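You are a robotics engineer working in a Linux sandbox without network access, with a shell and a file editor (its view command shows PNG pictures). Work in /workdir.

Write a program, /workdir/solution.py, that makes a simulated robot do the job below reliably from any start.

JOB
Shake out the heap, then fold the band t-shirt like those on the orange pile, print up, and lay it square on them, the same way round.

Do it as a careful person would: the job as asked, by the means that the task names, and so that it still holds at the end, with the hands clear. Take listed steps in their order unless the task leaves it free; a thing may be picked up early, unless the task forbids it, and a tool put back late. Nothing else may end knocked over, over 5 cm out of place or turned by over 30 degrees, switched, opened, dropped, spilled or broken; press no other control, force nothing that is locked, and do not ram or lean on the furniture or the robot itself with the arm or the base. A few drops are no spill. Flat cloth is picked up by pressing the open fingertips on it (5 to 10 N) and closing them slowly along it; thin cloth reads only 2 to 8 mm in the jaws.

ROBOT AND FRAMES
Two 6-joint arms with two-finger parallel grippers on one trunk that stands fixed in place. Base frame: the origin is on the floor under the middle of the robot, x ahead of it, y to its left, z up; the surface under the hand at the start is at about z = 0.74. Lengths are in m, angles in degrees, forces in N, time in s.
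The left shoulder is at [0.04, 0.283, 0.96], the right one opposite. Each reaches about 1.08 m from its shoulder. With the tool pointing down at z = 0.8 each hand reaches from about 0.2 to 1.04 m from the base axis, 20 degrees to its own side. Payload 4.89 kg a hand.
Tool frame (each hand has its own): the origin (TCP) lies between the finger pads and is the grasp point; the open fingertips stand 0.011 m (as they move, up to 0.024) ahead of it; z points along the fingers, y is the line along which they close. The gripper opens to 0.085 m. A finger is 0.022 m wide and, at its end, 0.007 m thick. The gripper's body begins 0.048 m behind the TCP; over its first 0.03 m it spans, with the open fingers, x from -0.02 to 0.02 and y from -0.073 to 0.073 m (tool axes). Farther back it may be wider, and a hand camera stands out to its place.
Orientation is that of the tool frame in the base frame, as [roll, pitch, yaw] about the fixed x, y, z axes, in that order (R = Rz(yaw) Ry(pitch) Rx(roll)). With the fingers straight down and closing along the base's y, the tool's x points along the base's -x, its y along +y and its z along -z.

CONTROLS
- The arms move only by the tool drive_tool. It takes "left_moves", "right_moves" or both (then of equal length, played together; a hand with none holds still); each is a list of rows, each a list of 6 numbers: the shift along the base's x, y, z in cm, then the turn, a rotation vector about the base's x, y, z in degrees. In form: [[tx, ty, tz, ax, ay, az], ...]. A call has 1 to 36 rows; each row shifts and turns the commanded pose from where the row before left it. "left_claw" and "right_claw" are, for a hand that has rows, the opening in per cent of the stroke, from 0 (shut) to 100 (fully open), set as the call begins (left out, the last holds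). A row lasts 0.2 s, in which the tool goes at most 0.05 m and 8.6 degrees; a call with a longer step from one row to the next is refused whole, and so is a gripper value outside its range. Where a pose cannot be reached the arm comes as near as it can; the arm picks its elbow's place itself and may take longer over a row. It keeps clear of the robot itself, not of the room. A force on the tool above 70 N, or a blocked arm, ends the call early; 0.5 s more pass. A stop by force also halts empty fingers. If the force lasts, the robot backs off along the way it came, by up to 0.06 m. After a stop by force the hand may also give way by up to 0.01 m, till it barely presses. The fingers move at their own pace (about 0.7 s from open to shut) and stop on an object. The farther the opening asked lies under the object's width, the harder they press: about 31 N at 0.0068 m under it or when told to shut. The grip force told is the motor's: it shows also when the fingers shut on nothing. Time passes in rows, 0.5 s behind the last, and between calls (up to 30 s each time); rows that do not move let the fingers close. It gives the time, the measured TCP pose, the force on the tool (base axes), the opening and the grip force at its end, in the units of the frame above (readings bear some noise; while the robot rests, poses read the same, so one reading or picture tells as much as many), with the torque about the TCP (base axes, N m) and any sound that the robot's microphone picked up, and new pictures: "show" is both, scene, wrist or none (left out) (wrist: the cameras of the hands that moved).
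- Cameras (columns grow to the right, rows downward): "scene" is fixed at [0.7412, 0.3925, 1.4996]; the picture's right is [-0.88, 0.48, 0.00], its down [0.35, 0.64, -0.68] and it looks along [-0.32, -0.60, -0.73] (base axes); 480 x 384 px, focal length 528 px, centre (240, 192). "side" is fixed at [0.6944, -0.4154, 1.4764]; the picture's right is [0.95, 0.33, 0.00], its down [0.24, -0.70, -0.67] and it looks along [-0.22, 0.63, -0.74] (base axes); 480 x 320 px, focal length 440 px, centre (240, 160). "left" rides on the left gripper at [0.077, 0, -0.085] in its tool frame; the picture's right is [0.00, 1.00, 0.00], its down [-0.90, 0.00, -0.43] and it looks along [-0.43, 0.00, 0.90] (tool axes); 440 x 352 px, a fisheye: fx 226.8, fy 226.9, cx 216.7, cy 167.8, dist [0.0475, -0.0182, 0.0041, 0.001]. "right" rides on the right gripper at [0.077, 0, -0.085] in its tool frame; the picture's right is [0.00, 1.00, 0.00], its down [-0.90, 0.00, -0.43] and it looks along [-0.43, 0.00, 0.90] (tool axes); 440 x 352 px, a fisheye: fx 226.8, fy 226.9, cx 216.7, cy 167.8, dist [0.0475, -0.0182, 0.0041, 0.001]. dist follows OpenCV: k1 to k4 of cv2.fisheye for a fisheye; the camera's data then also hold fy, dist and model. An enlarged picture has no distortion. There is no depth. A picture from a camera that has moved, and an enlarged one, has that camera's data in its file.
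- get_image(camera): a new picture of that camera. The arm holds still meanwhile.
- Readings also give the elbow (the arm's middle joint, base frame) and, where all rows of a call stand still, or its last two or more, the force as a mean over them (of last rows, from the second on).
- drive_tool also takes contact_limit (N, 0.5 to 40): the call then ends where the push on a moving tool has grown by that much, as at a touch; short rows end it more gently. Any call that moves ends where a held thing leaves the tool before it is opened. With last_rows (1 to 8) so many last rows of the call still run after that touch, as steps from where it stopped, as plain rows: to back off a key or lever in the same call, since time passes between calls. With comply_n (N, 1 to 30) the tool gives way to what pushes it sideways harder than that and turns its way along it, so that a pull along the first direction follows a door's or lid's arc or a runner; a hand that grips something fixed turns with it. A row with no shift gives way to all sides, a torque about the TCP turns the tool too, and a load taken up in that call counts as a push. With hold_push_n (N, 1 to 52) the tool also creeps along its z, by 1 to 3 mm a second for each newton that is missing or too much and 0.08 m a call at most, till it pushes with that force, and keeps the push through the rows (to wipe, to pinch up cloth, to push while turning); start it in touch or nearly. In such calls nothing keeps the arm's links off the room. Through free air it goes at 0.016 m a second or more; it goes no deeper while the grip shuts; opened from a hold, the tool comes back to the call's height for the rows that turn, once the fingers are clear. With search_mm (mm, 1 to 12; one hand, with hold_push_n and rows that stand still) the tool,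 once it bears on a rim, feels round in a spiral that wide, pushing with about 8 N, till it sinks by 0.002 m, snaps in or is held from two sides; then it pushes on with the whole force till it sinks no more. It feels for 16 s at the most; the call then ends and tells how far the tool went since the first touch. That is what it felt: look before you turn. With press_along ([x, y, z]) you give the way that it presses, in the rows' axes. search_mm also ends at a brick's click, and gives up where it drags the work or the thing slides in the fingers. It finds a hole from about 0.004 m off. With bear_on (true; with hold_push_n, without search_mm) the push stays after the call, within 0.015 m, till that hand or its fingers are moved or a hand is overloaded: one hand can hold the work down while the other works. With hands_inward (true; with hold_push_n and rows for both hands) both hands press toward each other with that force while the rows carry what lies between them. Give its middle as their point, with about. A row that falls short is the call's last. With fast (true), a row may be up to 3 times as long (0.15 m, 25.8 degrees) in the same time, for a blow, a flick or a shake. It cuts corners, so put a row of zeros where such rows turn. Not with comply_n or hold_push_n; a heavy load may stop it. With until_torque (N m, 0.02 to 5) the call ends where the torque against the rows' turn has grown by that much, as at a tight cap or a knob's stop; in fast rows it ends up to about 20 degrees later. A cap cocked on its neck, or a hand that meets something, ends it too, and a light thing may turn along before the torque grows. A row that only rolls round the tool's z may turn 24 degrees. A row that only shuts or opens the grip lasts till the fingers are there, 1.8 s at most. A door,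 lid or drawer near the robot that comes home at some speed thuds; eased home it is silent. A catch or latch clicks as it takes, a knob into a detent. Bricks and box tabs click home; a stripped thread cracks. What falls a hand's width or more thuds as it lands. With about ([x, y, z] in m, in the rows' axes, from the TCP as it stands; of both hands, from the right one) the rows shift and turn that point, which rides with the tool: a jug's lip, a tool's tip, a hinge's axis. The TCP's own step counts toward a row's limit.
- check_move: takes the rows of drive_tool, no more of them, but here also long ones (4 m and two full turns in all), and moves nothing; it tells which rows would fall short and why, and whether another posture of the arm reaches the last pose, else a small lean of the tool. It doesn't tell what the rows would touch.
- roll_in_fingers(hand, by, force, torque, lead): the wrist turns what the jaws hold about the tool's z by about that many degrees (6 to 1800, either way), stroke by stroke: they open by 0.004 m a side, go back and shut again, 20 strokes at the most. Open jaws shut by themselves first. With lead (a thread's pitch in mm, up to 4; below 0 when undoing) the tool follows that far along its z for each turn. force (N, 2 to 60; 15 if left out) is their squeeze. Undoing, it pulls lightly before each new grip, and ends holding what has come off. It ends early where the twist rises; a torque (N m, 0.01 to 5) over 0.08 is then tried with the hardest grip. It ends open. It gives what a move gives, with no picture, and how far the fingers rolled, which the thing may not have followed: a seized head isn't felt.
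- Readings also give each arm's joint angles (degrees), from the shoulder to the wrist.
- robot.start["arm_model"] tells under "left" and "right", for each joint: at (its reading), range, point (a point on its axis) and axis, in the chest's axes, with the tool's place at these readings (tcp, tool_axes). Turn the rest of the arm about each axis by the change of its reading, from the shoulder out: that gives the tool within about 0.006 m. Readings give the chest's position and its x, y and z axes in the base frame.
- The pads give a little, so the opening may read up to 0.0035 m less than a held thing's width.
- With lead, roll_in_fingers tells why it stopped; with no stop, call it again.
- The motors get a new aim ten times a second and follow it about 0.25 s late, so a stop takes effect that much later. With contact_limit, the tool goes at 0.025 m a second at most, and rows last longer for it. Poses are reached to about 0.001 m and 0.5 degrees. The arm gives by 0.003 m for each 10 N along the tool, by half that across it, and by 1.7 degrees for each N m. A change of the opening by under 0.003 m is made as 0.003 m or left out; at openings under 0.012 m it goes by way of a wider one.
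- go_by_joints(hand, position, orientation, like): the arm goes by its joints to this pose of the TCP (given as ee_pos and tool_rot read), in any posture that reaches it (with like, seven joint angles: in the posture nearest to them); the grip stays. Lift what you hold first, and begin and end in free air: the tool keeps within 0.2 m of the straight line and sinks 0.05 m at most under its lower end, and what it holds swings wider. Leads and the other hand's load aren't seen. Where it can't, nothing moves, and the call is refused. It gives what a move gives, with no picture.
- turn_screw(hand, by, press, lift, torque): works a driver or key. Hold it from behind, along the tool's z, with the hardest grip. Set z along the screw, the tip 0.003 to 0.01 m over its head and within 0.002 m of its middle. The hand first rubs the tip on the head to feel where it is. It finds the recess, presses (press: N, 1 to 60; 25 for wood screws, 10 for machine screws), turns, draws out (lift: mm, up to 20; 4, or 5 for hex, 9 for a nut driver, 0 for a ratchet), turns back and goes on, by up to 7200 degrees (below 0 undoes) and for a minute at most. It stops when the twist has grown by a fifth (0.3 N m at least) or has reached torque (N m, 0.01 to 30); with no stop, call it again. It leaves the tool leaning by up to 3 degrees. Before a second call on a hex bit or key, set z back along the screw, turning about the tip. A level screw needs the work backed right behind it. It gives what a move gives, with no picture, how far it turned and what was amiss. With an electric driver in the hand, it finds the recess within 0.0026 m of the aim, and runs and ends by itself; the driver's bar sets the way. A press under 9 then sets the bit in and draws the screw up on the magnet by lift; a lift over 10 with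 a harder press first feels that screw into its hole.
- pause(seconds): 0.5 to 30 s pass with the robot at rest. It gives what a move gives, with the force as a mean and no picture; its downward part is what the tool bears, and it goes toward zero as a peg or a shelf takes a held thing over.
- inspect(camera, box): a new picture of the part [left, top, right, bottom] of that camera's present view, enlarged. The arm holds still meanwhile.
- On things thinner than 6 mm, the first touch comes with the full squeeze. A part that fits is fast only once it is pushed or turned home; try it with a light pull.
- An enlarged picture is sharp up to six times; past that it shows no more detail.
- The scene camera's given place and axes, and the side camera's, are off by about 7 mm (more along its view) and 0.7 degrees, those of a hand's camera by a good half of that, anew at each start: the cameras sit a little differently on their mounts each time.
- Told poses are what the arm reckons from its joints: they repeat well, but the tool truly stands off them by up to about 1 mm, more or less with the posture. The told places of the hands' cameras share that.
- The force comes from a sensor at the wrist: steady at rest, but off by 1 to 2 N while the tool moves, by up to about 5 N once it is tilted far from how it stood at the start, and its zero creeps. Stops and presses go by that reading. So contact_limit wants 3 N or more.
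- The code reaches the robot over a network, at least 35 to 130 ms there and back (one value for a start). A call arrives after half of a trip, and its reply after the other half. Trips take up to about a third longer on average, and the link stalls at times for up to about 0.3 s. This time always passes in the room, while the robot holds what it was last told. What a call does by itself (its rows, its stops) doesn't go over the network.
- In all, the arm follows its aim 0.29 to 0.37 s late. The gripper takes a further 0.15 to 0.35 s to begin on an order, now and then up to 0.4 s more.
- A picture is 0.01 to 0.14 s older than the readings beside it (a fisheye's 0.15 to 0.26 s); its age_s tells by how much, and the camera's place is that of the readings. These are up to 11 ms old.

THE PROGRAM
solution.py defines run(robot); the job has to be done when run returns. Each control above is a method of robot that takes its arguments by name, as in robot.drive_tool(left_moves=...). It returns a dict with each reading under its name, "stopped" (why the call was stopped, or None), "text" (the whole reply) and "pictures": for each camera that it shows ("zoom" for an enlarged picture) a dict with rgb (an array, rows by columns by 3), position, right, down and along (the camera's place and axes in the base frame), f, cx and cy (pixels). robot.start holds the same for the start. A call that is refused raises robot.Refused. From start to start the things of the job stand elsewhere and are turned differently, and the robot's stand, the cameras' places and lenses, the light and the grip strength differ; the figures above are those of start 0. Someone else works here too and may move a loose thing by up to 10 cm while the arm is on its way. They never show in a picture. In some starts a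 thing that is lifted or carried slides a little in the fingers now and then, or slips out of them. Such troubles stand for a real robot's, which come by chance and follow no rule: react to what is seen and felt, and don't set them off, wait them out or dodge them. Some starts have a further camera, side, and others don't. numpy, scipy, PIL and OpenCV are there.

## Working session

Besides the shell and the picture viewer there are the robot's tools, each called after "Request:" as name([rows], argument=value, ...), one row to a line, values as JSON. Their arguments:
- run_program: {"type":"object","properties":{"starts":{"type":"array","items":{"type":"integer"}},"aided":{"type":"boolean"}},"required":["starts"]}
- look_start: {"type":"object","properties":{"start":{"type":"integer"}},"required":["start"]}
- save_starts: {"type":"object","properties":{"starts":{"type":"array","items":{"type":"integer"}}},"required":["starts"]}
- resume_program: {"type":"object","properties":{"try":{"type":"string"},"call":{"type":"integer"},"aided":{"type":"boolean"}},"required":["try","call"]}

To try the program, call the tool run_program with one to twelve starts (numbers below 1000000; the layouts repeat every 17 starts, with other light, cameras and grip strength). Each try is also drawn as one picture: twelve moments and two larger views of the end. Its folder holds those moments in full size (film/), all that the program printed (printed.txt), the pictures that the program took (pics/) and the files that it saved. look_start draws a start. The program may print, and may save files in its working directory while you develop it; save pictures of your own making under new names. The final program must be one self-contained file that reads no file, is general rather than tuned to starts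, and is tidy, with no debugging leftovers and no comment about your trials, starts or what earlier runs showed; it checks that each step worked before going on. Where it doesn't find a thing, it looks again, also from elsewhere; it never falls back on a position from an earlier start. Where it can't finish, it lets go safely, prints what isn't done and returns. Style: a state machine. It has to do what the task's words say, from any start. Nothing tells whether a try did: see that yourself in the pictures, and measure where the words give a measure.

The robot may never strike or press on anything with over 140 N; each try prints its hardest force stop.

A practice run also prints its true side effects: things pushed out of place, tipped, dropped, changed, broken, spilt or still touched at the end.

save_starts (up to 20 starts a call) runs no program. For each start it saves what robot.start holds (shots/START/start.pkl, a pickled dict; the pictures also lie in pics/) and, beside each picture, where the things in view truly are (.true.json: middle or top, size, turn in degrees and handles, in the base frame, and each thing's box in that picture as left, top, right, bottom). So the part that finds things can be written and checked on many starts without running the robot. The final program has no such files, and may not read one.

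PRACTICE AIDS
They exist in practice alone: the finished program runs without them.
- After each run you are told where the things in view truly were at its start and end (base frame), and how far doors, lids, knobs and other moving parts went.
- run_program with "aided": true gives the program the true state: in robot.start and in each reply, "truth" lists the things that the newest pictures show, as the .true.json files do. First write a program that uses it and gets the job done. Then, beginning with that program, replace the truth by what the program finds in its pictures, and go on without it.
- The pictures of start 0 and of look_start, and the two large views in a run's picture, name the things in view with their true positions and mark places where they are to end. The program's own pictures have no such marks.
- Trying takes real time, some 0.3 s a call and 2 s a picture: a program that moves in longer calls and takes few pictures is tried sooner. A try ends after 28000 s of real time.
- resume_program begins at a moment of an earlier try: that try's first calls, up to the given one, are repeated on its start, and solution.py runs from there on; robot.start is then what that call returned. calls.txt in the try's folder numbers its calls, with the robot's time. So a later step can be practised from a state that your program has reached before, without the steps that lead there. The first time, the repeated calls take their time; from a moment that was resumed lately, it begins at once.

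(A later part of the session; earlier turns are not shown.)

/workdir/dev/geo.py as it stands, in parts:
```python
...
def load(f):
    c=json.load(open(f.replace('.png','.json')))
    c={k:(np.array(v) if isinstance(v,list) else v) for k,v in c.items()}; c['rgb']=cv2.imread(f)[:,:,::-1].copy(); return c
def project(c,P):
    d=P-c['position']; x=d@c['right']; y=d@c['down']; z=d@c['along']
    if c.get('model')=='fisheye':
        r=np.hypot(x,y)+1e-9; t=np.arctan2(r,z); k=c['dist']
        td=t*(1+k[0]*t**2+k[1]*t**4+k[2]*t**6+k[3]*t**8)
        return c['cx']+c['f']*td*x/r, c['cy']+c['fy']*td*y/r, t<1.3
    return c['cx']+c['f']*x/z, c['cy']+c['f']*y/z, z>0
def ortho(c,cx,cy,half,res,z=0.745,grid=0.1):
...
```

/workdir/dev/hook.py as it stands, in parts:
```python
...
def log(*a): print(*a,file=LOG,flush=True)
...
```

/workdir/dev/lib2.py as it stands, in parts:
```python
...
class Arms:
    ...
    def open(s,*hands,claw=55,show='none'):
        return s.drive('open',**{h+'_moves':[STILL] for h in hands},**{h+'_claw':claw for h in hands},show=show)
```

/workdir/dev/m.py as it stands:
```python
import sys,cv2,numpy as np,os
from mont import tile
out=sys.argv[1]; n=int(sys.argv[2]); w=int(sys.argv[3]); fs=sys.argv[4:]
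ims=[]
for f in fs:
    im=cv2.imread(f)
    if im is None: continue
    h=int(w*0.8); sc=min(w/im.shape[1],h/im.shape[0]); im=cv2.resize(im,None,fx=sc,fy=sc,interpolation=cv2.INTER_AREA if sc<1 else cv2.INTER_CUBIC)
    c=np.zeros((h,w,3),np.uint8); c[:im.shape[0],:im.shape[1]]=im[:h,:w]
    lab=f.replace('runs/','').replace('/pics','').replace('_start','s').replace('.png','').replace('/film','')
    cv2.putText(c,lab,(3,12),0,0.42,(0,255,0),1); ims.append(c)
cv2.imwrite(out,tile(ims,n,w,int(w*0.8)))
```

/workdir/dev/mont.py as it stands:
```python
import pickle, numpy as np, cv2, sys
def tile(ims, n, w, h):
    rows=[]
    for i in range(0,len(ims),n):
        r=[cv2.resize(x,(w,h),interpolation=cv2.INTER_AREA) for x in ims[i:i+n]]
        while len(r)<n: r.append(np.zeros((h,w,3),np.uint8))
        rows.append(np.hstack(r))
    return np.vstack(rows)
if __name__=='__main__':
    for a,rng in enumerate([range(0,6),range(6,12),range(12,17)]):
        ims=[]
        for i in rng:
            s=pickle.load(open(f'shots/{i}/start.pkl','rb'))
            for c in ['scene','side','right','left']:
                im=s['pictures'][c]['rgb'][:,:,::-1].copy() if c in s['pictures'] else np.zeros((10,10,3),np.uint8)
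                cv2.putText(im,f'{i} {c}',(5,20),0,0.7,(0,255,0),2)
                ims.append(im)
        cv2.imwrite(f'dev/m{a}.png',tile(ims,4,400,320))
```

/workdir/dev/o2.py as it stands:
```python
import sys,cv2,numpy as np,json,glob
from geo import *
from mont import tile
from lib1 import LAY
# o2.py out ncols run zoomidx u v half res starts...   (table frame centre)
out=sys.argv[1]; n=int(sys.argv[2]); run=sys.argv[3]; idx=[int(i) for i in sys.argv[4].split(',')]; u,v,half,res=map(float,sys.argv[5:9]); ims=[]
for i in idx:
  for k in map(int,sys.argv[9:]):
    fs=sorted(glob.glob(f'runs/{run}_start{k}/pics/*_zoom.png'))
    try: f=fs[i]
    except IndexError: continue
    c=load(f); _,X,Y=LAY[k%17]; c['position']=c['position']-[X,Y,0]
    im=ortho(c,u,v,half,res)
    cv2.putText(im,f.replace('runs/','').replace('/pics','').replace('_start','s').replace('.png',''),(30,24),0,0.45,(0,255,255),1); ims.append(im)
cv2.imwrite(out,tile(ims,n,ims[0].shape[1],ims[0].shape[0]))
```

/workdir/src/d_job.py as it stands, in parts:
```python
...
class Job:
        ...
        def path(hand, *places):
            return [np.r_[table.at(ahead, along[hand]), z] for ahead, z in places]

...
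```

```bash
cd /workdir; ls runs/006_start3/pics | grep png | tr '\n' ' '; python dev/m.py /tmp/a.png 3 600 runs/006_start3/pics/04[78]_right.png runs/006_start3/pics/04[78]_left.png runs/006_start8/pics/073_left.png runs/006_start8/pics/073_right.png runs/006_start4/pics/048_right.png runs/006_start8/pics/079_right.png; grep -h -E "pinch/claws" runs/006_start*/log.txt | awk '{print $2,$6,$0}' | sed -E 's/\[[0-9]+\] [a-z_/]+ n1 clk [0-9.]+ \([+0-9.]+\) real [0-9]+//' | sort | cut -c1-200
```

```text
000_left.png 000_right.png 000_scene.png 000_side.png 001_left.png 001_right.png 002_left.png 002_right.png 005_left.png 010_left.png 010_right.png 012_right.png 021_left.png 023_left.png 034_left.png 034_right.png 036_zoom.png 037_left.png 037_right.png 044_left.png 044_right.png 045_zoom.png 047_left.png 047_right.png 053_left.png 053_right.png carry/pinch/claws (+1.3)  | l [0.6788, -0.1435, 0.7699] F[0.0, 0.3, 0.4] op 0.0143 ff 0.1 
carry/pinch/claws (+1.9)  | l [0.7492, -0.1514, 0.775] F[-1.8, -1.3, 13.8] op 0.0104 ff 23.3 
carry/pinch/claws (+2.1)  | l [0.6513, 0.0348, 0.768] F[-0.8, 0.6, 7.0] op 0.006 ff 26.0 
carry/pinch/claws (+5.7)  | l [0.6788, -0.1435, 0.7686] F[0.0, -0.6, 4.2] op 0.0073 ff 10.6 
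carry/pinch/claws (+5.7)  | l [0.6788, -0.1436, 0.77] F[0.4, -0.7, 0.2] op 0.0077 ff 7.0 
fold_length/pinch/claws (+2.3)  | l [0.766, 0.3675, 0.7677] F[0.2, -0.1, 8.4] op 0.0036 ff 33.2 | r [0.5407, 0.394, 0.7689] F[-0.3, -1.3, 4.3] op 0.0032 ff 32.7 
fold_length/pinch/claws (+3.3)  | l [0.5898, 0.1796, 0.7691] F[2.2, -1.6, 3.9] op 0.004 ff 26.4 | r [0.8228, 0.162, 0.7691] F[0.0, -1.1, 6.5] op 0.0036 ff 25.8 
fold_length/pinch/claws (+3.7)  | l [0.51, 0.2124, 0.7686] F[-0.1, -1.0, 2.7] op 0.0052 ff 23.9 | r [0.7556, 0.2016, 0.7684] F[0.3, -0.7, 5.5] op 0.0033 ff 23.9 
fold_length/pinch/claws (+5.7)  | l [0.5482, 0.2106, 0.7697] F[2.0, -1.8, 8.2] op 0.0059 ff 8.6 | r [0.7809, 0.2117, 0.7693] F[-0.6, 0.8, 3.8] op 0.004 ff 20.8 
fold_length/pinch/claws (+5.8)  | l [0.6226, 0.2195, 0.7693] F[-1.1, 2.1, 6.0] op 0.0052 ff 20.2 | r [0.8513, 0.2091, 0.77] F[0.4, -0.3, 7.4] op 0.0 ff 9.5 
fold_length/pinch/claws (+5.8)  | l [0.8027, 0.3262, 0.7679] F[0.0, -2.5, 7.9] op 0.0 ff 16.4 | r [0.556, 0.3235, 0.7696] F[2.1, -1.3, 7.7] op 0.004 ff 6.3 
fold_side/pinch/claws (+2.5)  | l [0.4021, 0.2328, 0.7658] F[2.6, 0.7, 7.7] op 0.0036 ff 33.3 | r [0.5338, -0.2019, 0.7666] F[0.5, -1.1, 10.2] op 0.0036 ff 33.0 
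fold_side/pinch/claws (+2.8)  | l [0.4466, 0.2465, 0.7658] F[2.4, 0.0, 10.6] op 0.0034 ff 21.0 | r [0.6188, -0.2035, 0.7665] F[0.9, -0.2, 8.6] op 0.0046 ff 21.0 
fold_side/pinch/claws (+3.0)  | l [0.3842, 0.0664, 0.7659] F[1.1, -0.6, 7.6] op 0.0022 ff 23.6 | r [0.526, -0.4073, 0.7661] F[-0.3, -0.8, 8.6] op 0.0033 ff 23.6 
fold_side/pinch/claws (+3.0)  | l [0.5131, 0.0695, 0.7662] F[1.3, 0.4, 8.6] op 0.0041 ff 19.7 | r [0.6867, -0.3806, 0.7667] F[0.5, 1.1, 8.5] op 0.0041 ff 19.8 
fold_side/pinch/claws (+3.6)  | l [0.4412, 0.0479, 0.7658] F[2.3, -0.4, 6.6] op 0.0035 ff 20.5 | r [0.58, -0.388, 0.766] F[-0.6, -0.7, 6.9] op 0.004 ff 20.4 
fold_side/pinch/claws (+5.6)  | l [0.4605, 0.028, 0.7659] F[1.9, -0.5, 6.3] op 0.0044 ff 7.0 | r [0.5796, -0.4168, 0.7662] F[1.6, 0.3, 7.9] op 0.0053 ff 26.1 
fold_side/pinch/claws (+5.7)  | l [0.4415, 0.1836, 0.7665] F[1.5, 0.2, 10.2] op 0.0044 ff 6.0 | r [0.5991, -0.2669, 0.7662] F[0.8, 0.0, 9.7] op 0.004 ff 19.9 
lift/pinch/claws (+1.3)  | l [0.61, 0.1779, 0.7668] F[-1.0, 0.7, 3.0] op 0.0148 ff 0.1 
lift/pinch/claws (+1.4)  | l [0.5863, 0.3027, 0.7668] F[0.0, -0.3, 2.1] op 0.0148 ff 0.0 stops so far: 1
lift/pinch/claws (+1.7)  | l [0.61, 0.177, 0.7667] F[-0.5, 0.1, 2.6] op 0.0032 ff 34.3 
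lift/pinch/claws (+1.9)  | l [0.5731, 0.159, 0.7669] F[-0.5, 0.7, 1.6] op 0.0148 ff 0.1 
lift/pinch/claws (+2.1)  | l [0.5765, 0.0485, 0.7704] F[-0.2, 0.4, 1.0] op 0.0144 ff 0.1 
lift/pinch/claws (+2.1)  | l [0.8467, -0.1712, 0.7702] F[-2.2, 0.6, 7.5] op 0.0053 ff 30.9 
lift/pinch/claws (+2.2)  | l [0.5788, 0.0984, 0.7693] F[-1.9, -2.0, 12.8] op 0.0064 ff 23.8 
lift/pinch/claws (+2.2)  | l [0.5867, 0.3029, 0.7669] F[0.7, -0.1, 2.3] op 0.0046 ff 20.2 stops so far: 1
lift/pinch/claws (+2.2)  | l [0.6175, 0.1726, 0.7694] F[0.8, -1.6, 14.4] op 0.0072 ff 29.6 
lift/pinch/claws (+2.3)  | l [0.5921, -0.075, 0.771] F[-0.4, -3.8, 15.5] op 0.0077 ff 13.7 
lift/pinch/claws (+2.4)  | l [0.6093, -0.1424, 0.769] F[-0.9, -2.3, 11.4] op 0.0072 ff 22.0 
lift/pinch/claws (+2.4)  | l [0.6215, 0.1829, 0.7674] F[-1.1, -1.4, 12.2] op 0.0076 ff 17.0 
lift/pinch/claws (+2.4)  | l [0.6784, -0.0111, 0.7705] F[-2.3, -0.1, 16.6] op 0.008 ff 19.0 
lift/pinch/claws (+2.4)  | l [0.7905, -0.2498, 0.7699] F[2.0, 1.4, 5.2] op 0.004 ff 20.1 
lift/pinch/claws (+2.4)  | l [0.8253, 0.3063, 0.7701] F[-1.4, 0.0, 13.2] op 0.0083 ff 19.6 
lift/pinch/claws (+2.4)  | l [0.9055, -0.0729, 0.7703] F[-3.0, -0.6, 7.1] op 0.0065 ff 22.4 
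lift/pinch/claws (+2.5)  | l [0.5843, -0.0347, 0.7664] F[0.3, -0.5, 6.6] op 0.0067 ff 13.9 
lift/pinch/claws (+2.5)  | l [0.6031, -0.0521, 0.7702] F[-0.2, -3.3, 14.1] op 0.0073 ff 15.9 
lift/pinch/claws (+2.6)  | l [0.5871, 0.3031, 0.7664] F[0.6, 2.1, 6.5] op 0.0049 ff 12.6 stops so far: 1
lift/pinch/claws (+2.6)  | l [0.6513, -0.0126, 0.7659] F[1.9, -0.1, 7.3] op 0.0036 ff 24.8 
lift/pinch/claws (+2.9)  | l [0.5908, 0.0105, 0.7665] F[0.1, -0.3, 6.8] op 0.0063 ff 20.6 
lift/pinch/claws (+2.9)  | l [0.6056, -0.0596, 0.7699] F[-0.4, -2.5, 14.4] op 0.0071 ff 17.3 
lift/pinch/claws (+3.0)  | l [0.5762, 0.0479, 0.7687] F[-1.1, -2.7, 13.1] op 0.008 ff 12.3 
lift/pinch/claws (+3.0)  | l [0.8455, 0.4026, 0.771] F[-0.4, -0.2, 15.1] op 0.0088 ff 19.8 
lift/pinch/claws (+3.2)  | l [0.6082, -0.0522, 0.7663] F[1.4, -0.1, 8.3] op 0.0036 ff 24.7 
lift/pinch/claws (+3.3)  | l [0.6349, 0.0891, 0.7706] F[-1.0, -2.9, 17.7] op 0.008 ff 21.8 
lift/pinch/claws (+3.4)  | l [0.5916, -0.1965, 0.7674] F[-1.3, 1.9, 7.9] op 0.0046 ff 21.2 stops so far: 1
lift/pinch/claws (+3.6)  | l [0.8636, -0.0616, 0.7718] F[-2.1, 0.8, 12.3] op 0.0064 ff 24.0 
lift/pinch/claws (+3.7)  | l [0.6088, 0.0236, 0.7661] F[0.4, -0.2, 7.4] op 0.0036 ff 30.6 
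lift/pinch/claws (+4.0)  | l [0.8545, -0.1726, 0.7731] F[-1.5, -0.8, 11.4] op 0.0077 ff 19.1 
lift/pinch/claws (+5.7)  | l [0.5734, 0.1588, 0.7667] F[0.5, 0.2, 2.0] op 0.0039 ff 9.9 
lift/pinch/claws (+5.7)  | l [0.574, 0.1584, 0.7661] F[1.7, -1.0, 6.3] op 0.0039 ff 9.6 
lift/pinch/claws (+5.7)  | l [0.5765, 0.0484, 0.7705] F[-0.1, -0.1, 1.7] op 0.0072 ff 5.1 
lift/pinch/claws (+5.8)  | l [0.6112, 0.1767, 0.7665] F[0.3, 0.5, 9.5] op 0.004 ff 11.2 
shake/pinch/claws (+1.3)  | l [0.6109, 0.1608, 0.767] F[0.3, 0.0, 1.0] op 0.0143 ff 0.0 
shake/pinch/claws (+2.4)  | l [0.6467, 0.3233, 0.7663] F[2.0, 0.0, 6.4] op 0.0034 ff 20.7 
shake/pinch/claws (+2.7)  | l [0.5764, 0.1317, 0.7659] F[1.1, 1.2, 7.6] op 0.0041 ff 23.7 
shake/pinch/claws (+2.8)  | l [0.6341, 0.1062, 0.766] F[0.0, -0.7, 9.0] op 0.0044 ff 25.6 
shake/pinch/claws (+3.1)  | l [0.6068, 0.296, 0.7657] F[-0.7, 1.2, 7.8] op 0.004 ff 33.2 
shake/pinch/claws (+3.1)  | l [0.6465, 0.136, 0.7661] F[1.3, 0.1, 8.4] op 0.0036 ff 19.7 
shake/pinch/claws (+3.2)  | l [0.6078, 0.2609, 0.7666] F[1.2, -0.1, 12.5] op 0.004 ff 19.4 
shake/pinch/claws (+5.7)  | l [0.611, 0.1608, 0.7667] F[0.5, 0.1, 1.8] op 0.004 ff 6.7 
shake/pinch/claws (+5.7)  | l [0.6115, 0.1613, 0.7662] F[2.3, -0.1, 6.8] op 0.0053 ff 4.9 
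take_tail/pinch/claws (+1.3)  | r [0.5507, 0.1233, 0.7669] F[0.6, -0.8, 2.4] op 0.0145 ff 0.0 
take_tail/pinch/claws (+1.3)  | r [0.6704, 0.0489, 0.767] F[0.7, -0.3, 2.7] op 0.0144 ff 0.1 
take_tail/pinch/claws (+1.4)  | r [0.8263, 0.0971, 0.7674] F[0.3, 0.5, 3.4] op 0.0148 ff 0.1 stops so far: 1
take_tail/pinch/claws (+1.5)  | r [0.8241, 0.1289, 0.7666] F[0.7, 0.7, 1.7] op 0.0036 ff 25.9 
take_tail/pinch/claws (+1.6)  | r [0.6262, 0.1579, 0.7663] F[1.4, -0.7, 6.2] op 0.004 ff 32.9 
take_tail/pinch/claws (+1.6)  | r [0.6697, 0.0492, 0.767] F[0.6, -0.4, 3.1] op 0.0025 ff 24.6 
take_tail/pinch/claws (+1.7)  | r [0.6309, 0.0794, 0.7675] F[0.2, 0.5, 0.8] op 0.0025 ff 33.8 
take_tail/pinch/claws (+1.7)  | r [0.6901, 0.0891, 0.7679] F[0.8, -0.2, 8.5] op 0.0036 ff 31.1 
take_tail/pinch/claws (+2.1)  | r [0.7992, 0.1395, 0.7658] F[0.6, -0.1, 0.3] op 0.0053 ff 20.9 
take_tail/pinch/claws (+2.2)  | r [0.8345, 0.202, 0.7681] F[1.6, -0.1, 2.1] op 0.0051 ff 23.2 
take_tail/pinch/claws (+2.3)  | r [0.6849, 0.2028, 0.7668] F[0.8, -0.1, 5.7] op 0.0032 ff 19.7 
take_tail/pinch/claws (+2.5)  | r [0.6701, 0.2313, 0.7662] F[-1.9, 0.2, 5.7] op 0.0044 ff 20.6 
take_tail/pinch/claws (+2.5)  | r [0.7059, 0.062, 0.7663] F[-1.1, 0.9, 8.8] op 0.0048 ff 23.8 
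take_tail/pinch/claws (+2.6)  | r [0.6309, 0.0793, 0.7675] F[0.5, 0.5, 0.5] op 0.0144 ff 0.0 
take_tail/pinch/claws (+2.6)  | r [0.6329, 0.1719, 0.7684] F[0.5, -0.4, 10.3] op 0.0072 ff 16.6 
take_tail/pinch/claws (+2.7)  | r [0.6795, 0.1674, 0.7661] F[0.9, -0.2, 5.4] op 0.0044 ff 21.1 
take_tail/pinch/claws (+2.7)  | r [0.719, 0.2247, 0.769] F[1.1, 1.1, 7.5] op 0.0067 ff 26.3 
take_tail/pinch/claws (+2.7)  | r [0.8511, 0.14, 0.7669] F[-0.5, -0.1, 3.3] op 0.004 ff 25.2 
take_tail/pinch/claws (+2.9)  | r [0.5217, 0.1282, 0.7665] F[0.6, 0.0, 8.7] op 0.0045 ff 40.2 
take_tail/pinch/claws (+3.0)  | r [0.7429, 0.1173, 0.7692] F[-2.1, 1.0, 12.1] op 0.0072 ff 13.1 
take_tail/pinch/claws (+3.1)  | r [0.8261, 0.0973, 0.7672] F[-2.0, 0.1, 8.6] op 0.0042 ff 8.7 stops so far: 1
take_tail/pinch/claws (+3.2)  | r [0.755, 0.1645, 0.767] F[-1.2, -0.6, 5.5] op 0.0043 ff 19.4 
take_tail/pinch/claws (+5.7)  | r [0.5505, 0.1236, 0.7668] F[-0.4, -0.4, 2.7] op 0.0032 ff 13.4 
take_tail/pinch/claws (+5.7)  | r [0.6317, 0.08, 0.7664] F[-1.0, 0.3, 8.4] op 0.0036 ff 7.4 
take_tail/pinch/claws (+5.8)  | r [0.5508, 0.1241, 0.7665] F[-0.7, 0.2, 6.5] op 0.0036 ff 8.1 
take_tail/pinch/claws (+5.8)  | r [0.6701, 0.0496, 0.7668] F[-1.0, 0.4, 8.2] op 0.0029 ff 12.3 
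take_tail/pinch/claws (+5.8)  | r [0.8261, 0.0971, 0.7674] F[-1.1, 0.4, 3.1] op 0.0046 ff 3.7 stops so far: 1
```

View /tmp/a.png

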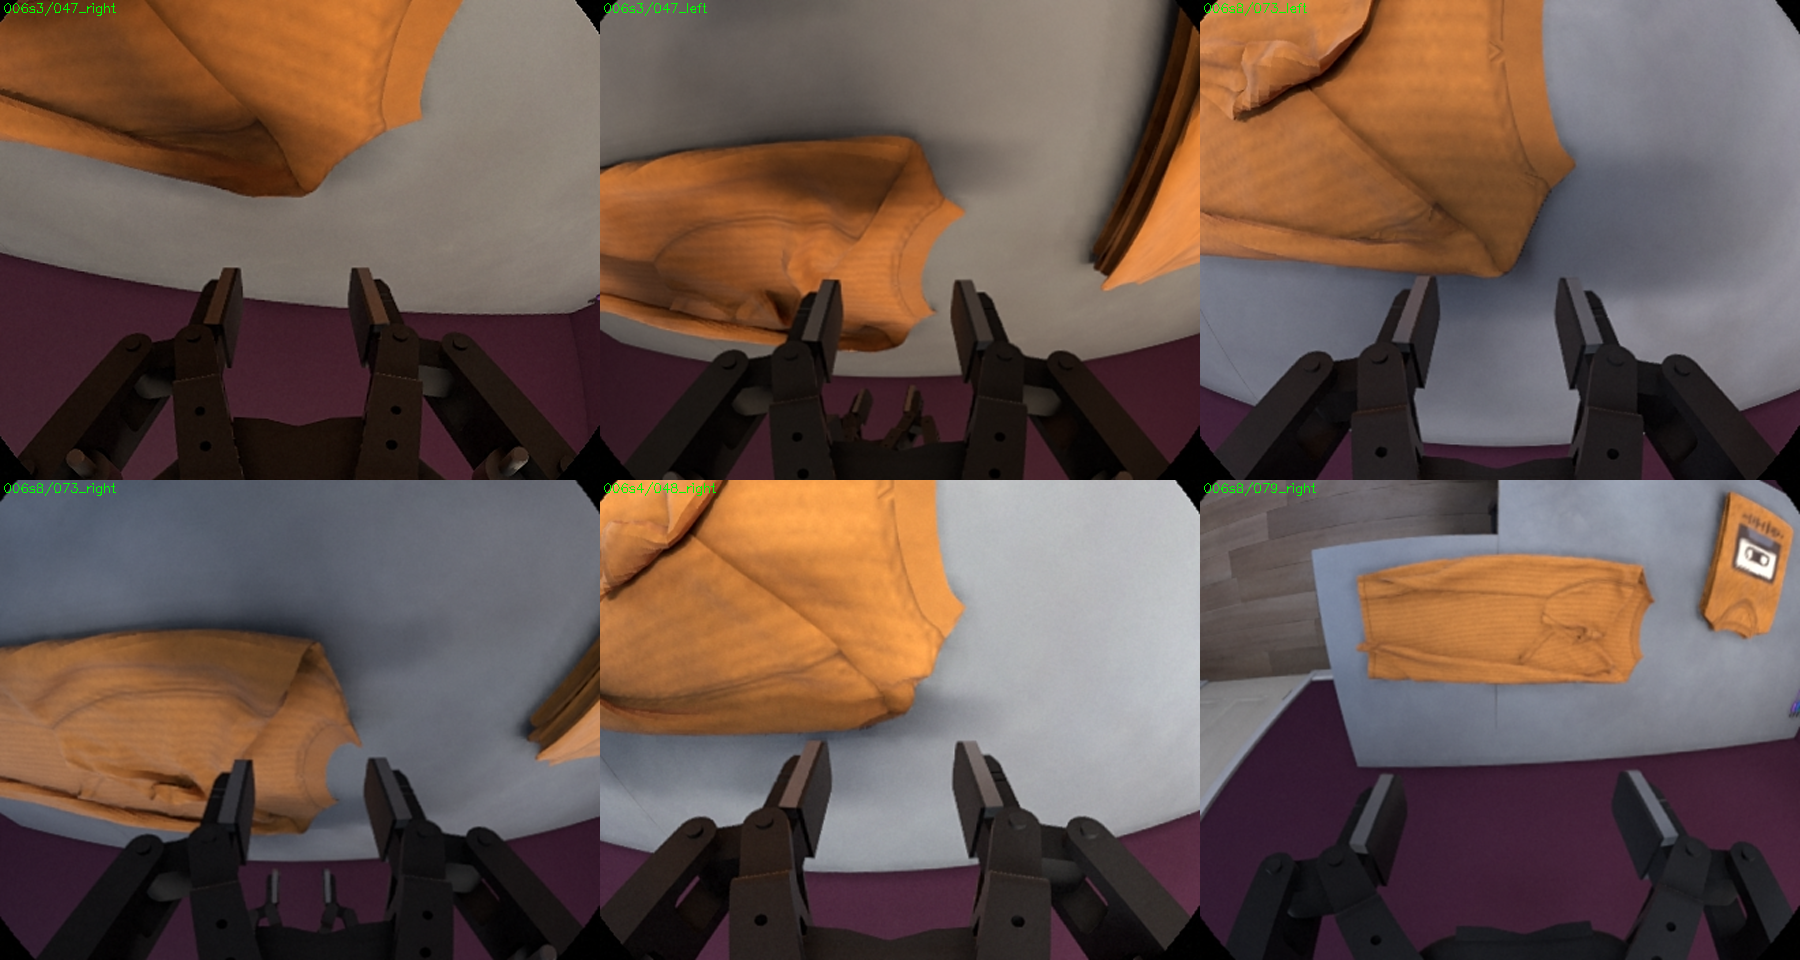

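```bash
cd /workdir/dev; cat geo.py | head -60; cat > /tmp/pp.py <<'E'
import sys,re,json,glob,numpy as np,cv2
sys.path.insert(0,'/workdir/dev')
from geo import *
from mont import tile
ims=[]
for k,f,h in [(3,'047',"right"),(8,'073','left'),(4,'048','right'),(2,None,'right'),(7,None,'left'),(9,None,'right')]:
    d=f'/workdir/runs/006_start{k}'
    L=[l for l in open(d+'/log.txt') if 'fold_length/pinch n4' in l][0]
    p=eval(re.search(r'\| %s (\[.*?\])'%h[0],L).group(1))
    best=None
    for g in sorted(glob.glob(d+f'/pics/*_{h}.png')):
        c=load(g); e=np.linalg.norm(np.array(c['position'])-[p[0]-0.08,p[1],p[2]+0.15])
        if best is None or e<best[0]: best=(e,g)
    c=load(best[1]); im=ortho(c,p[0],p[1],0.1,0.0005)
    n=im.shape[0]//2; r=np.array(c['right'])[:2]; r/=np.linalg.norm(r); q=np.array([-r[1],r[0]])
    for s in (1,-1):
        P=np.array([s*r*a+q*b for a,b in ((0.0235,0.011),(0.0305,0.011),(0.0305,-0.011),(0.0235,-0.011))])
        cv2.polylines(im,[np.int32(n-P[:,::-1]/0.0005)],True,(255,0,0),1)
    cv2.putText(im,str(k),(40,40),0,1,(0,0,255),2); ims.append(im)
cv2.imwrite('/tmp/a.png',tile(ims,3,400,400))
E
python /tmp/pp.py
```

```text
import json,cv2,numpy as np
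def load(f):
    c=json.load(open(f.replace('.png','.json')))
    c={k:(np.array(v) if isinstance(v,list) else v) for k,v in c.items()}; c['rgb']=cv2.imread(f)[:,:,::-1].copy(); return c
def project(c,P):
    d=P-c['position']; x=d@c['right']; y=d@c['down']; z=d@c['along']
    if c.get('model')=='fisheye':
        r=np.hypot(x,y)+1e-9; t=np.arctan2(r,z); k=c['dist']
        td=t*(1+k[0]*t**2+k[1]*t**4+k[2]*t**6+k[3]*t**8)
        return c['cx']+c['f']*td*x/r, c['cy']+c['fy']*td*y/r, t<1.3
    return c['cx']+c['f']*x/z, c['cy']+c['f']*y/z, z>0
def ortho(c,cx,cy,half,res,z=0.745,grid=0.1):
    X,Y=np.meshgrid(np.arange(cx+half,cx-half,-res),np.arange(cy+half,cy-half,-res),indexing='ij')
    u,v,ok=project(c,np.dstack([X,Y,np.full_like(X,z)]))
    im=cv2.remap(c['rgb'],u.astype('f'),v.astype('f'),cv2.INTER_CUBIC); im[~ok]=0
    im=im[:,:,::-1].copy()
    if grid:
        for g in np.arange(-1.5,1.5,grid):
            for h in np.arange(-1.5,1.5,grid):
                cv2.circle(im,(int((cy+half-h)/res),int((cx+half-g)/res)),1,(0,255,0),-1)
            cv2.putText(im,f'{g:.1f}',(0,int((cx+half-g)/res)),0,0.35,(0,255,0)); cv2.putText(im,f'{g:.1f}',(int((cy+half-g)/res)-10,10),0,0.35,(0,255,0))
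    return im
```

View /tmp/a.png

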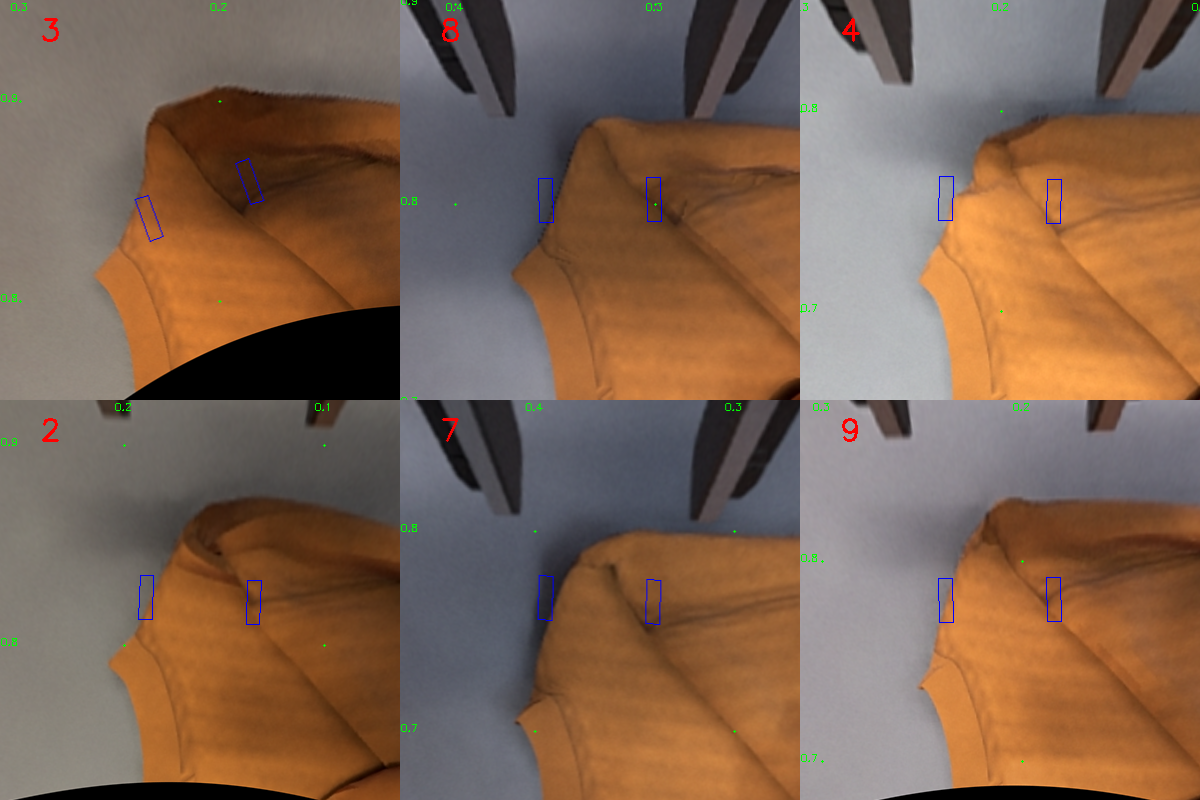

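```bash
cd /workdir; python dev/o2.py /tmp/a.png 3 006 1,2 0.19 -0.15 0.28 0.001 4 7 9; for k in 0 2 3 4 5 7 8 9 10 12 13 15; do for r in 005 006; do grep -m4 -o "'centre': \[[^]]*\]" runs/${r}_start$k/log.txt | tr '\n' ' '; echo; done; done
```

```text
'centre': [0.707, -0.049, 0.784] 'centre': [0.676, 0.338, 0.836] 'centre': [0.676, 0.338, 0.836] 'centre': [0.676, 0.338, 0.836] 
'centre': [0.707, -0.049, 0.784] 'centre': [0.707, -0.049, 0.784] 'centre': [0.707, -0.049, 0.784] 'centre': [0.73, 0.365, 0.855] 
'centre': [0.713, -0.058, 0.784] 'centre': [0.733, 0.344, 0.835] 'centre': [0.733, 0.343, 0.835] 'centre': [0.733, 0.343, 0.835] 
'centre': [0.713, -0.058, 0.784] 'centre': [0.713, -0.058, 0.784] 'centre': [0.713, -0.058, 0.784] 'centre': [0.786, 0.408, 0.86] 
'centre': [0.765, -0.018, 0.784] 'centre': [0.796, 0.332, 0.834] 'centre': [0.795, 0.332, 0.835] 'centre': [0.796, 0.333, 0.835] 
'centre': [0.765, -0.018, 0.784] 'centre': [0.765, -0.018, 0.784] 'centre': [0.765, -0.018, 0.784] 'centre': [0.82, 0.429, 0.855] 
'centre': [0.692, -0.106, 0.784] 'centre': [0.679, 0.339, 0.838] 'centre': [0.68, 0.338, 0.839] 'centre': [0.68, 0.338, 0.839] 
'centre': [0.692, -0.106, 0.784] 'centre': [0.692, -0.106, 0.784] 'centre': [0.692, -0.106, 0.784] 'centre': [0.72, 0.364, 0.855] 
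'centre': [0.719, -0.175, 0.784] 'centre': [0.736, 0.334, 0.837] 'centre': [0.736, 0.335, 0.837] 'centre': [0.736, 0.335, 0.837] 
'centre': [0.719, -0.175, 0.784] 'centre': [0.719, -0.175, 0.784] 'centre': [0.719, -0.175, 0.784] 'centre': [0.796, 0.41, 0.864] 
'centre': [0.706, 0.147, 0.784] 'centre': [0.692, 0.338, 0.837] 'centre': [0.692, 0.338, 0.838] 'centre': [0.692, 0.338, 0.838] 
'centre': [0.706, 0.147, 0.784] 'centre': [0.706, 0.147, 0.784] 'centre': [0.706, 0.147, 0.784] 'centre': [0.724, 0.422, 0.862] 
'centre': [0.696, 0.008, 0.784] 'centre': [0.753, 0.342, 0.835] 'centre': [0.753, 0.341, 0.836] 'centre': [0.753, 0.341, 0.836] 
'centre': [0.696, 0.008, 0.784] 'centre': [0.696, 0.008, 0.784] 'centre': [0.696, 0.008, 0.784] 'centre': [0.747, 0.368, 0.84] 
'centre': [0.705, -0.084, 0.784] 'centre': [0.69, 0.343, 0.835] 'centre': [0.69, 0.343, 0.835] 'centre': [0.689, 0.342, 0.835] 
'centre': [0.705, -0.084, 0.784] 'centre': [0.705, -0.084, 0.784] 'centre': [0.705, -0.084, 0.784] 'centre': [0.756, 0.42, 0.861] 
'centre': [0.727, 0.054, 0.784] 'centre': [0.743, 0.343, 0.837] 'centre': [0.742, 0.343, 0.837] 'centre': [0.743, 0.343, 0.837] 
'centre': [0.727, 0.054, 0.784] 'centre': [0.727, 0.054, 0.784] 'centre': [0.727, 0.054, 0.784] 'centre': [0.775, 0.458, 0.865] 
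'centre': [0.727, 0.117, 0.784] 'centre': [0.746, 0.338, 0.838] 'centre': [0.746, 0.338, 0.838] 'centre': [0.746, 0.338, 0.838] 
'centre': [0.727, 0.117, 0.784] 'centre': [0.727, 0.117, 0.784] 'centre': [0.727, 0.117, 0.784] 'centre': [0.786, 0.37, 0.852] 
'centre': [0.681, 0.043, 0.784] 'centre': [0.695, 0.344, 0.837] 'centre': [0.695, 0.344, 0.837] 'centre': [0.695, 0.344, 0.837] 
'centre': [0.681, 0.043, 0.784] 'centre': [0.681, 0.043, 0.784] 'centre': [0.681, 0.043, 0.784] 'centre': [0.721, 0.415, 0.866] 
'centre': [0.693, -0.076, 0.784] 'centre': [0.69, 0.338, 0.837] 'centre': [0.69, 0.338, 0.837] 'centre': [0.69, 0.338, 0.837] 
'centre': [0.693, -0.076, 0.784] 'centre': [0.693, -0.076, 0.784] 'centre': [0.693, -0.076, 0.784] 'centre': [0.732, 0.408, 0.856] 
```

View /tmp/a.png

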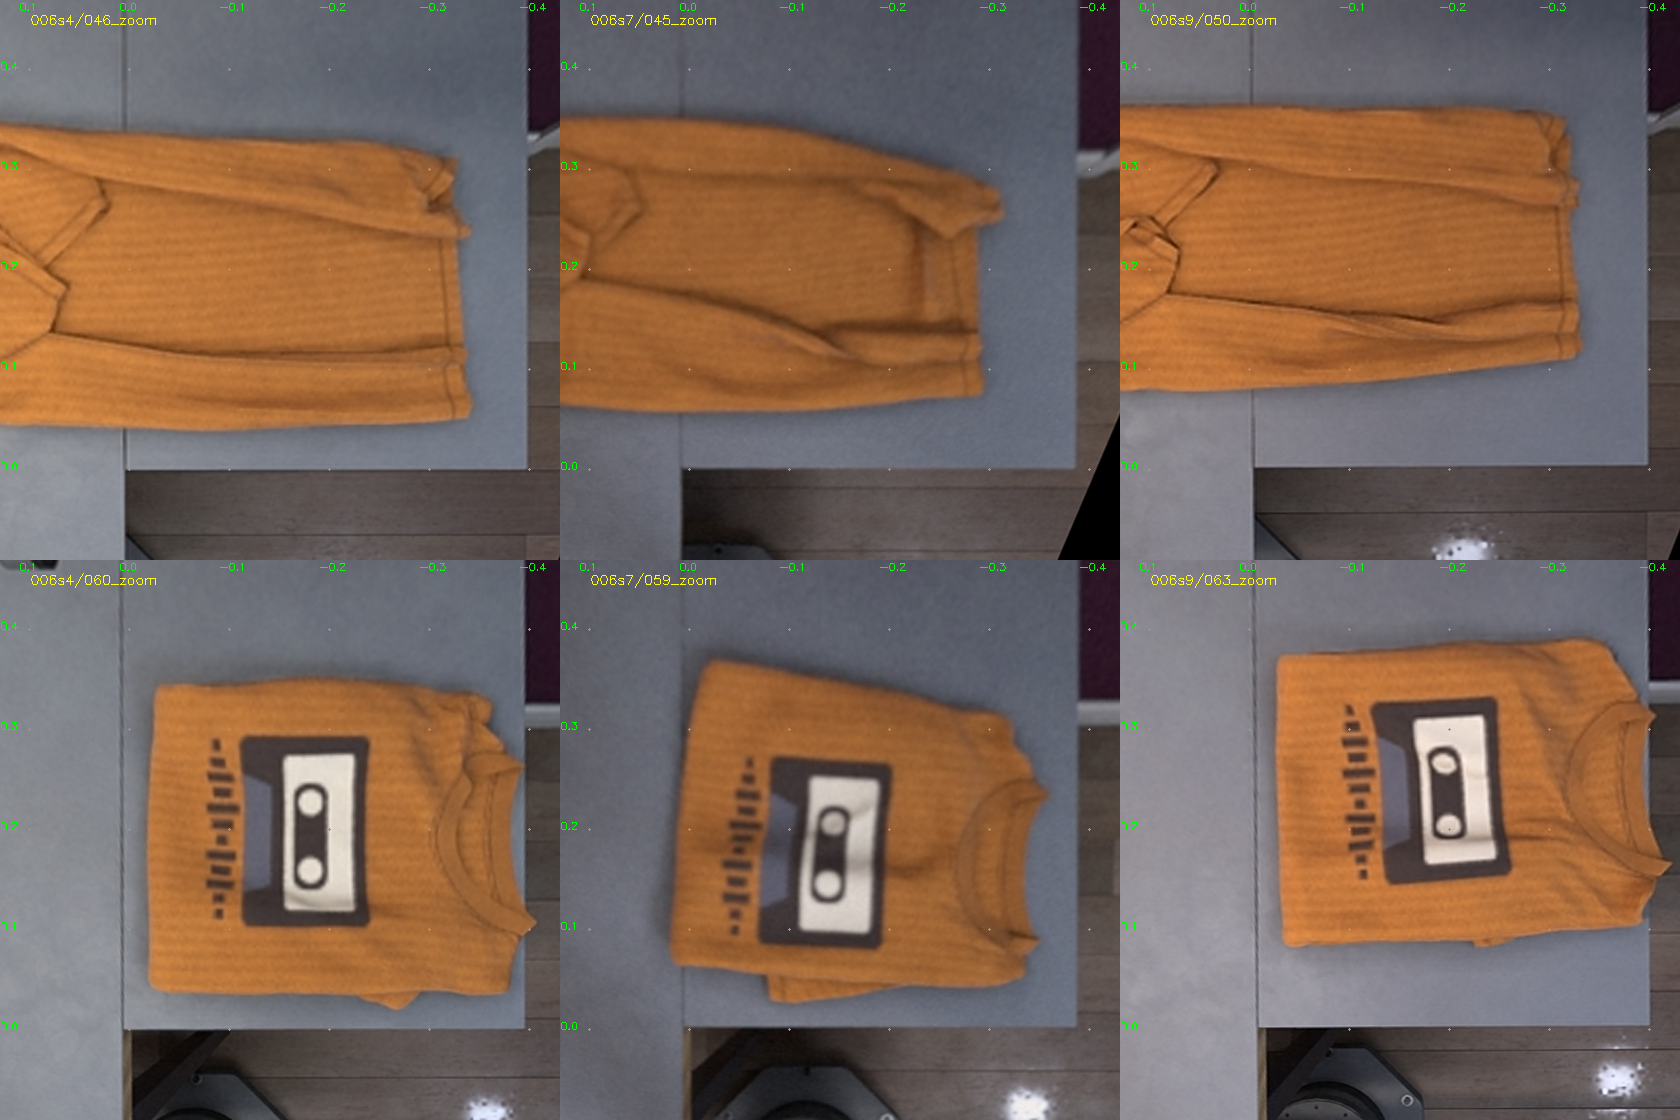

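```bash
cd /workdir; ls runs/006_start12/film; grep -n "^3[2-5]\|^ *3[2-5]" runs/006_start12/calls.txt | cut -c1-600; cat dev/clr.py; python dev/m.py /tmp/a.png 4 440 runs/006_start8/pics/014_right.png runs/006_start15/pics/010_right.png runs/006_start4/pics/010_right.png runs/006_start7/pics/010_right.png runs/006_start8/pics/016_right.png runs/006_start15/pics/012_right.png runs/006_start4/pics/012_right.png runs/006_start7/pics/012_right.png runs/006_start8/pics/005_left.png runs/006_start15/pics/005_left.png runs/006_start4/pics/005_left.png runs/006_start7/pics/005_left.png
```

```text
00_0s.png
01_12s.png
02_24s.png
03_43s.png
04_55s.png
05_67s.png
06_79s.png
07_90s.png
08_103s.png
09_130s.png
10_145s.png
11_160s.png
32:32 84.7 s drive_tool
33:33 84.9 s inspect
34:34 86.6 s drive_tool
35:35 88.2 s drive_tool
from lib1 import *
def limbs(h,p,R):
    z=R[:,2]; w=p-0.242*z; b=BASE[h]; d=w-b; r=math.hypot(d[0],d[1])
    phi=math.atan2(d[1],d[0])+SIDE[h]*math.asin(min(1,0.134/r))
    n=SIDE[h]*np.array([math.sin(phi),-math.cos(phi),0]); f=np.array([math.cos(phi),math.sin(phi),0])
    a5=SIDE[h]*unit(np.cross(n,z)); w1=w-0.1*a5; q=w1-0.134*n
    s,t=(q-b)@f,(q-b)[2]; D=min(math.hypot(s,t),0.816)
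    e=math.atan2(t,s)+math.acos((0.425**2+D*D-0.392**2)/(2*0.425*D)); E=b+0.425*(math.cos(e)*f+math.sin(e)*np.array([0,0,1.]))
    return [(b+0.138*n,E+0.138*n,0.06),(E,q,0.055),(q-0.04*n,w1,0.045),(w1-0.05*a5,w,0.045),(w-0.05*z,p-0.08*z,0.048),(p+R@[0.09,0,-0.11],p+R@[-0.04,0,-0.13],0.03),(p+R@[0,0.04,-0.06],p+R@[0,-0.04,-0.06],0.025),(p-0.06*z,p,0.02),(b-[0,0,0.16],b,0.075)]
def gap(A,B):
    T=np.linspace(0,1,9)[:,None]; best=(9,)
    for i,(a,b,r) in enumerate(A):
        for j,(c,d,s) in enumerate(B):
            g=np.linalg.norm((a+T*(b-a))[:,None]-(c+T*(d-c))[None],axis=2).min()-r-s
            best=min(best,(g,i,j))
    return best
def lean2(h,pose,least):
    best=(9,0)
    for lean in range(least,100,3):
        s=stretch(h,pose[:3],orient(h,pose,lean)[:,2])
        if s<0.797: return lean,s
        best=min(best,(s,lean))
    return best[1],best[0]
if __name__=='__main__':
  for k in (0,5,6,12,13,16):
    _,X,Y=LAY[k]
    for far in HANDS:
      near=HANDS[1-HANDS.index(far)]
      for un in (0.04,):
        for least in (0,20):
          o=[]
          for v,z in ((0.30,0.77),(0.2,0.95),(0,1.05),(-0.2,0.93),(-0.30,0.79)):
            yaw={'left':-37 if far=='left' else -70,'right':50 if far=='left' else 70}
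            P={far:np.r_[X+un+0.21,Y+v,z,yaw[far],0],near:np.r_[X+un,Y+v,z,yaw[near],0]}
            L={h:lean2(h,P[h],least if h==near else 0) for h in P}
            g=gap(*[limbs(h,P[h][:3],orient(h,P[h],L[h][0])) for h in HANDS])
            o.append(f"{g[0]:.2f}({g[1]}{g[2]}) l{L['left'][0]:2d}{'!' if L['left'][1]>0.81 else ' '}r{L['right'][0]:2d}{'!' if L['right'][1]>0.81 else ' '}")
          print(k,far[0],least,'|'.join(o))[ WARN:0@0.021] global loadsave.cpp:275 findDecoder imread_('runs/006_start7/pics/010_right.png'): can't open/read file: check file path/integrity
```

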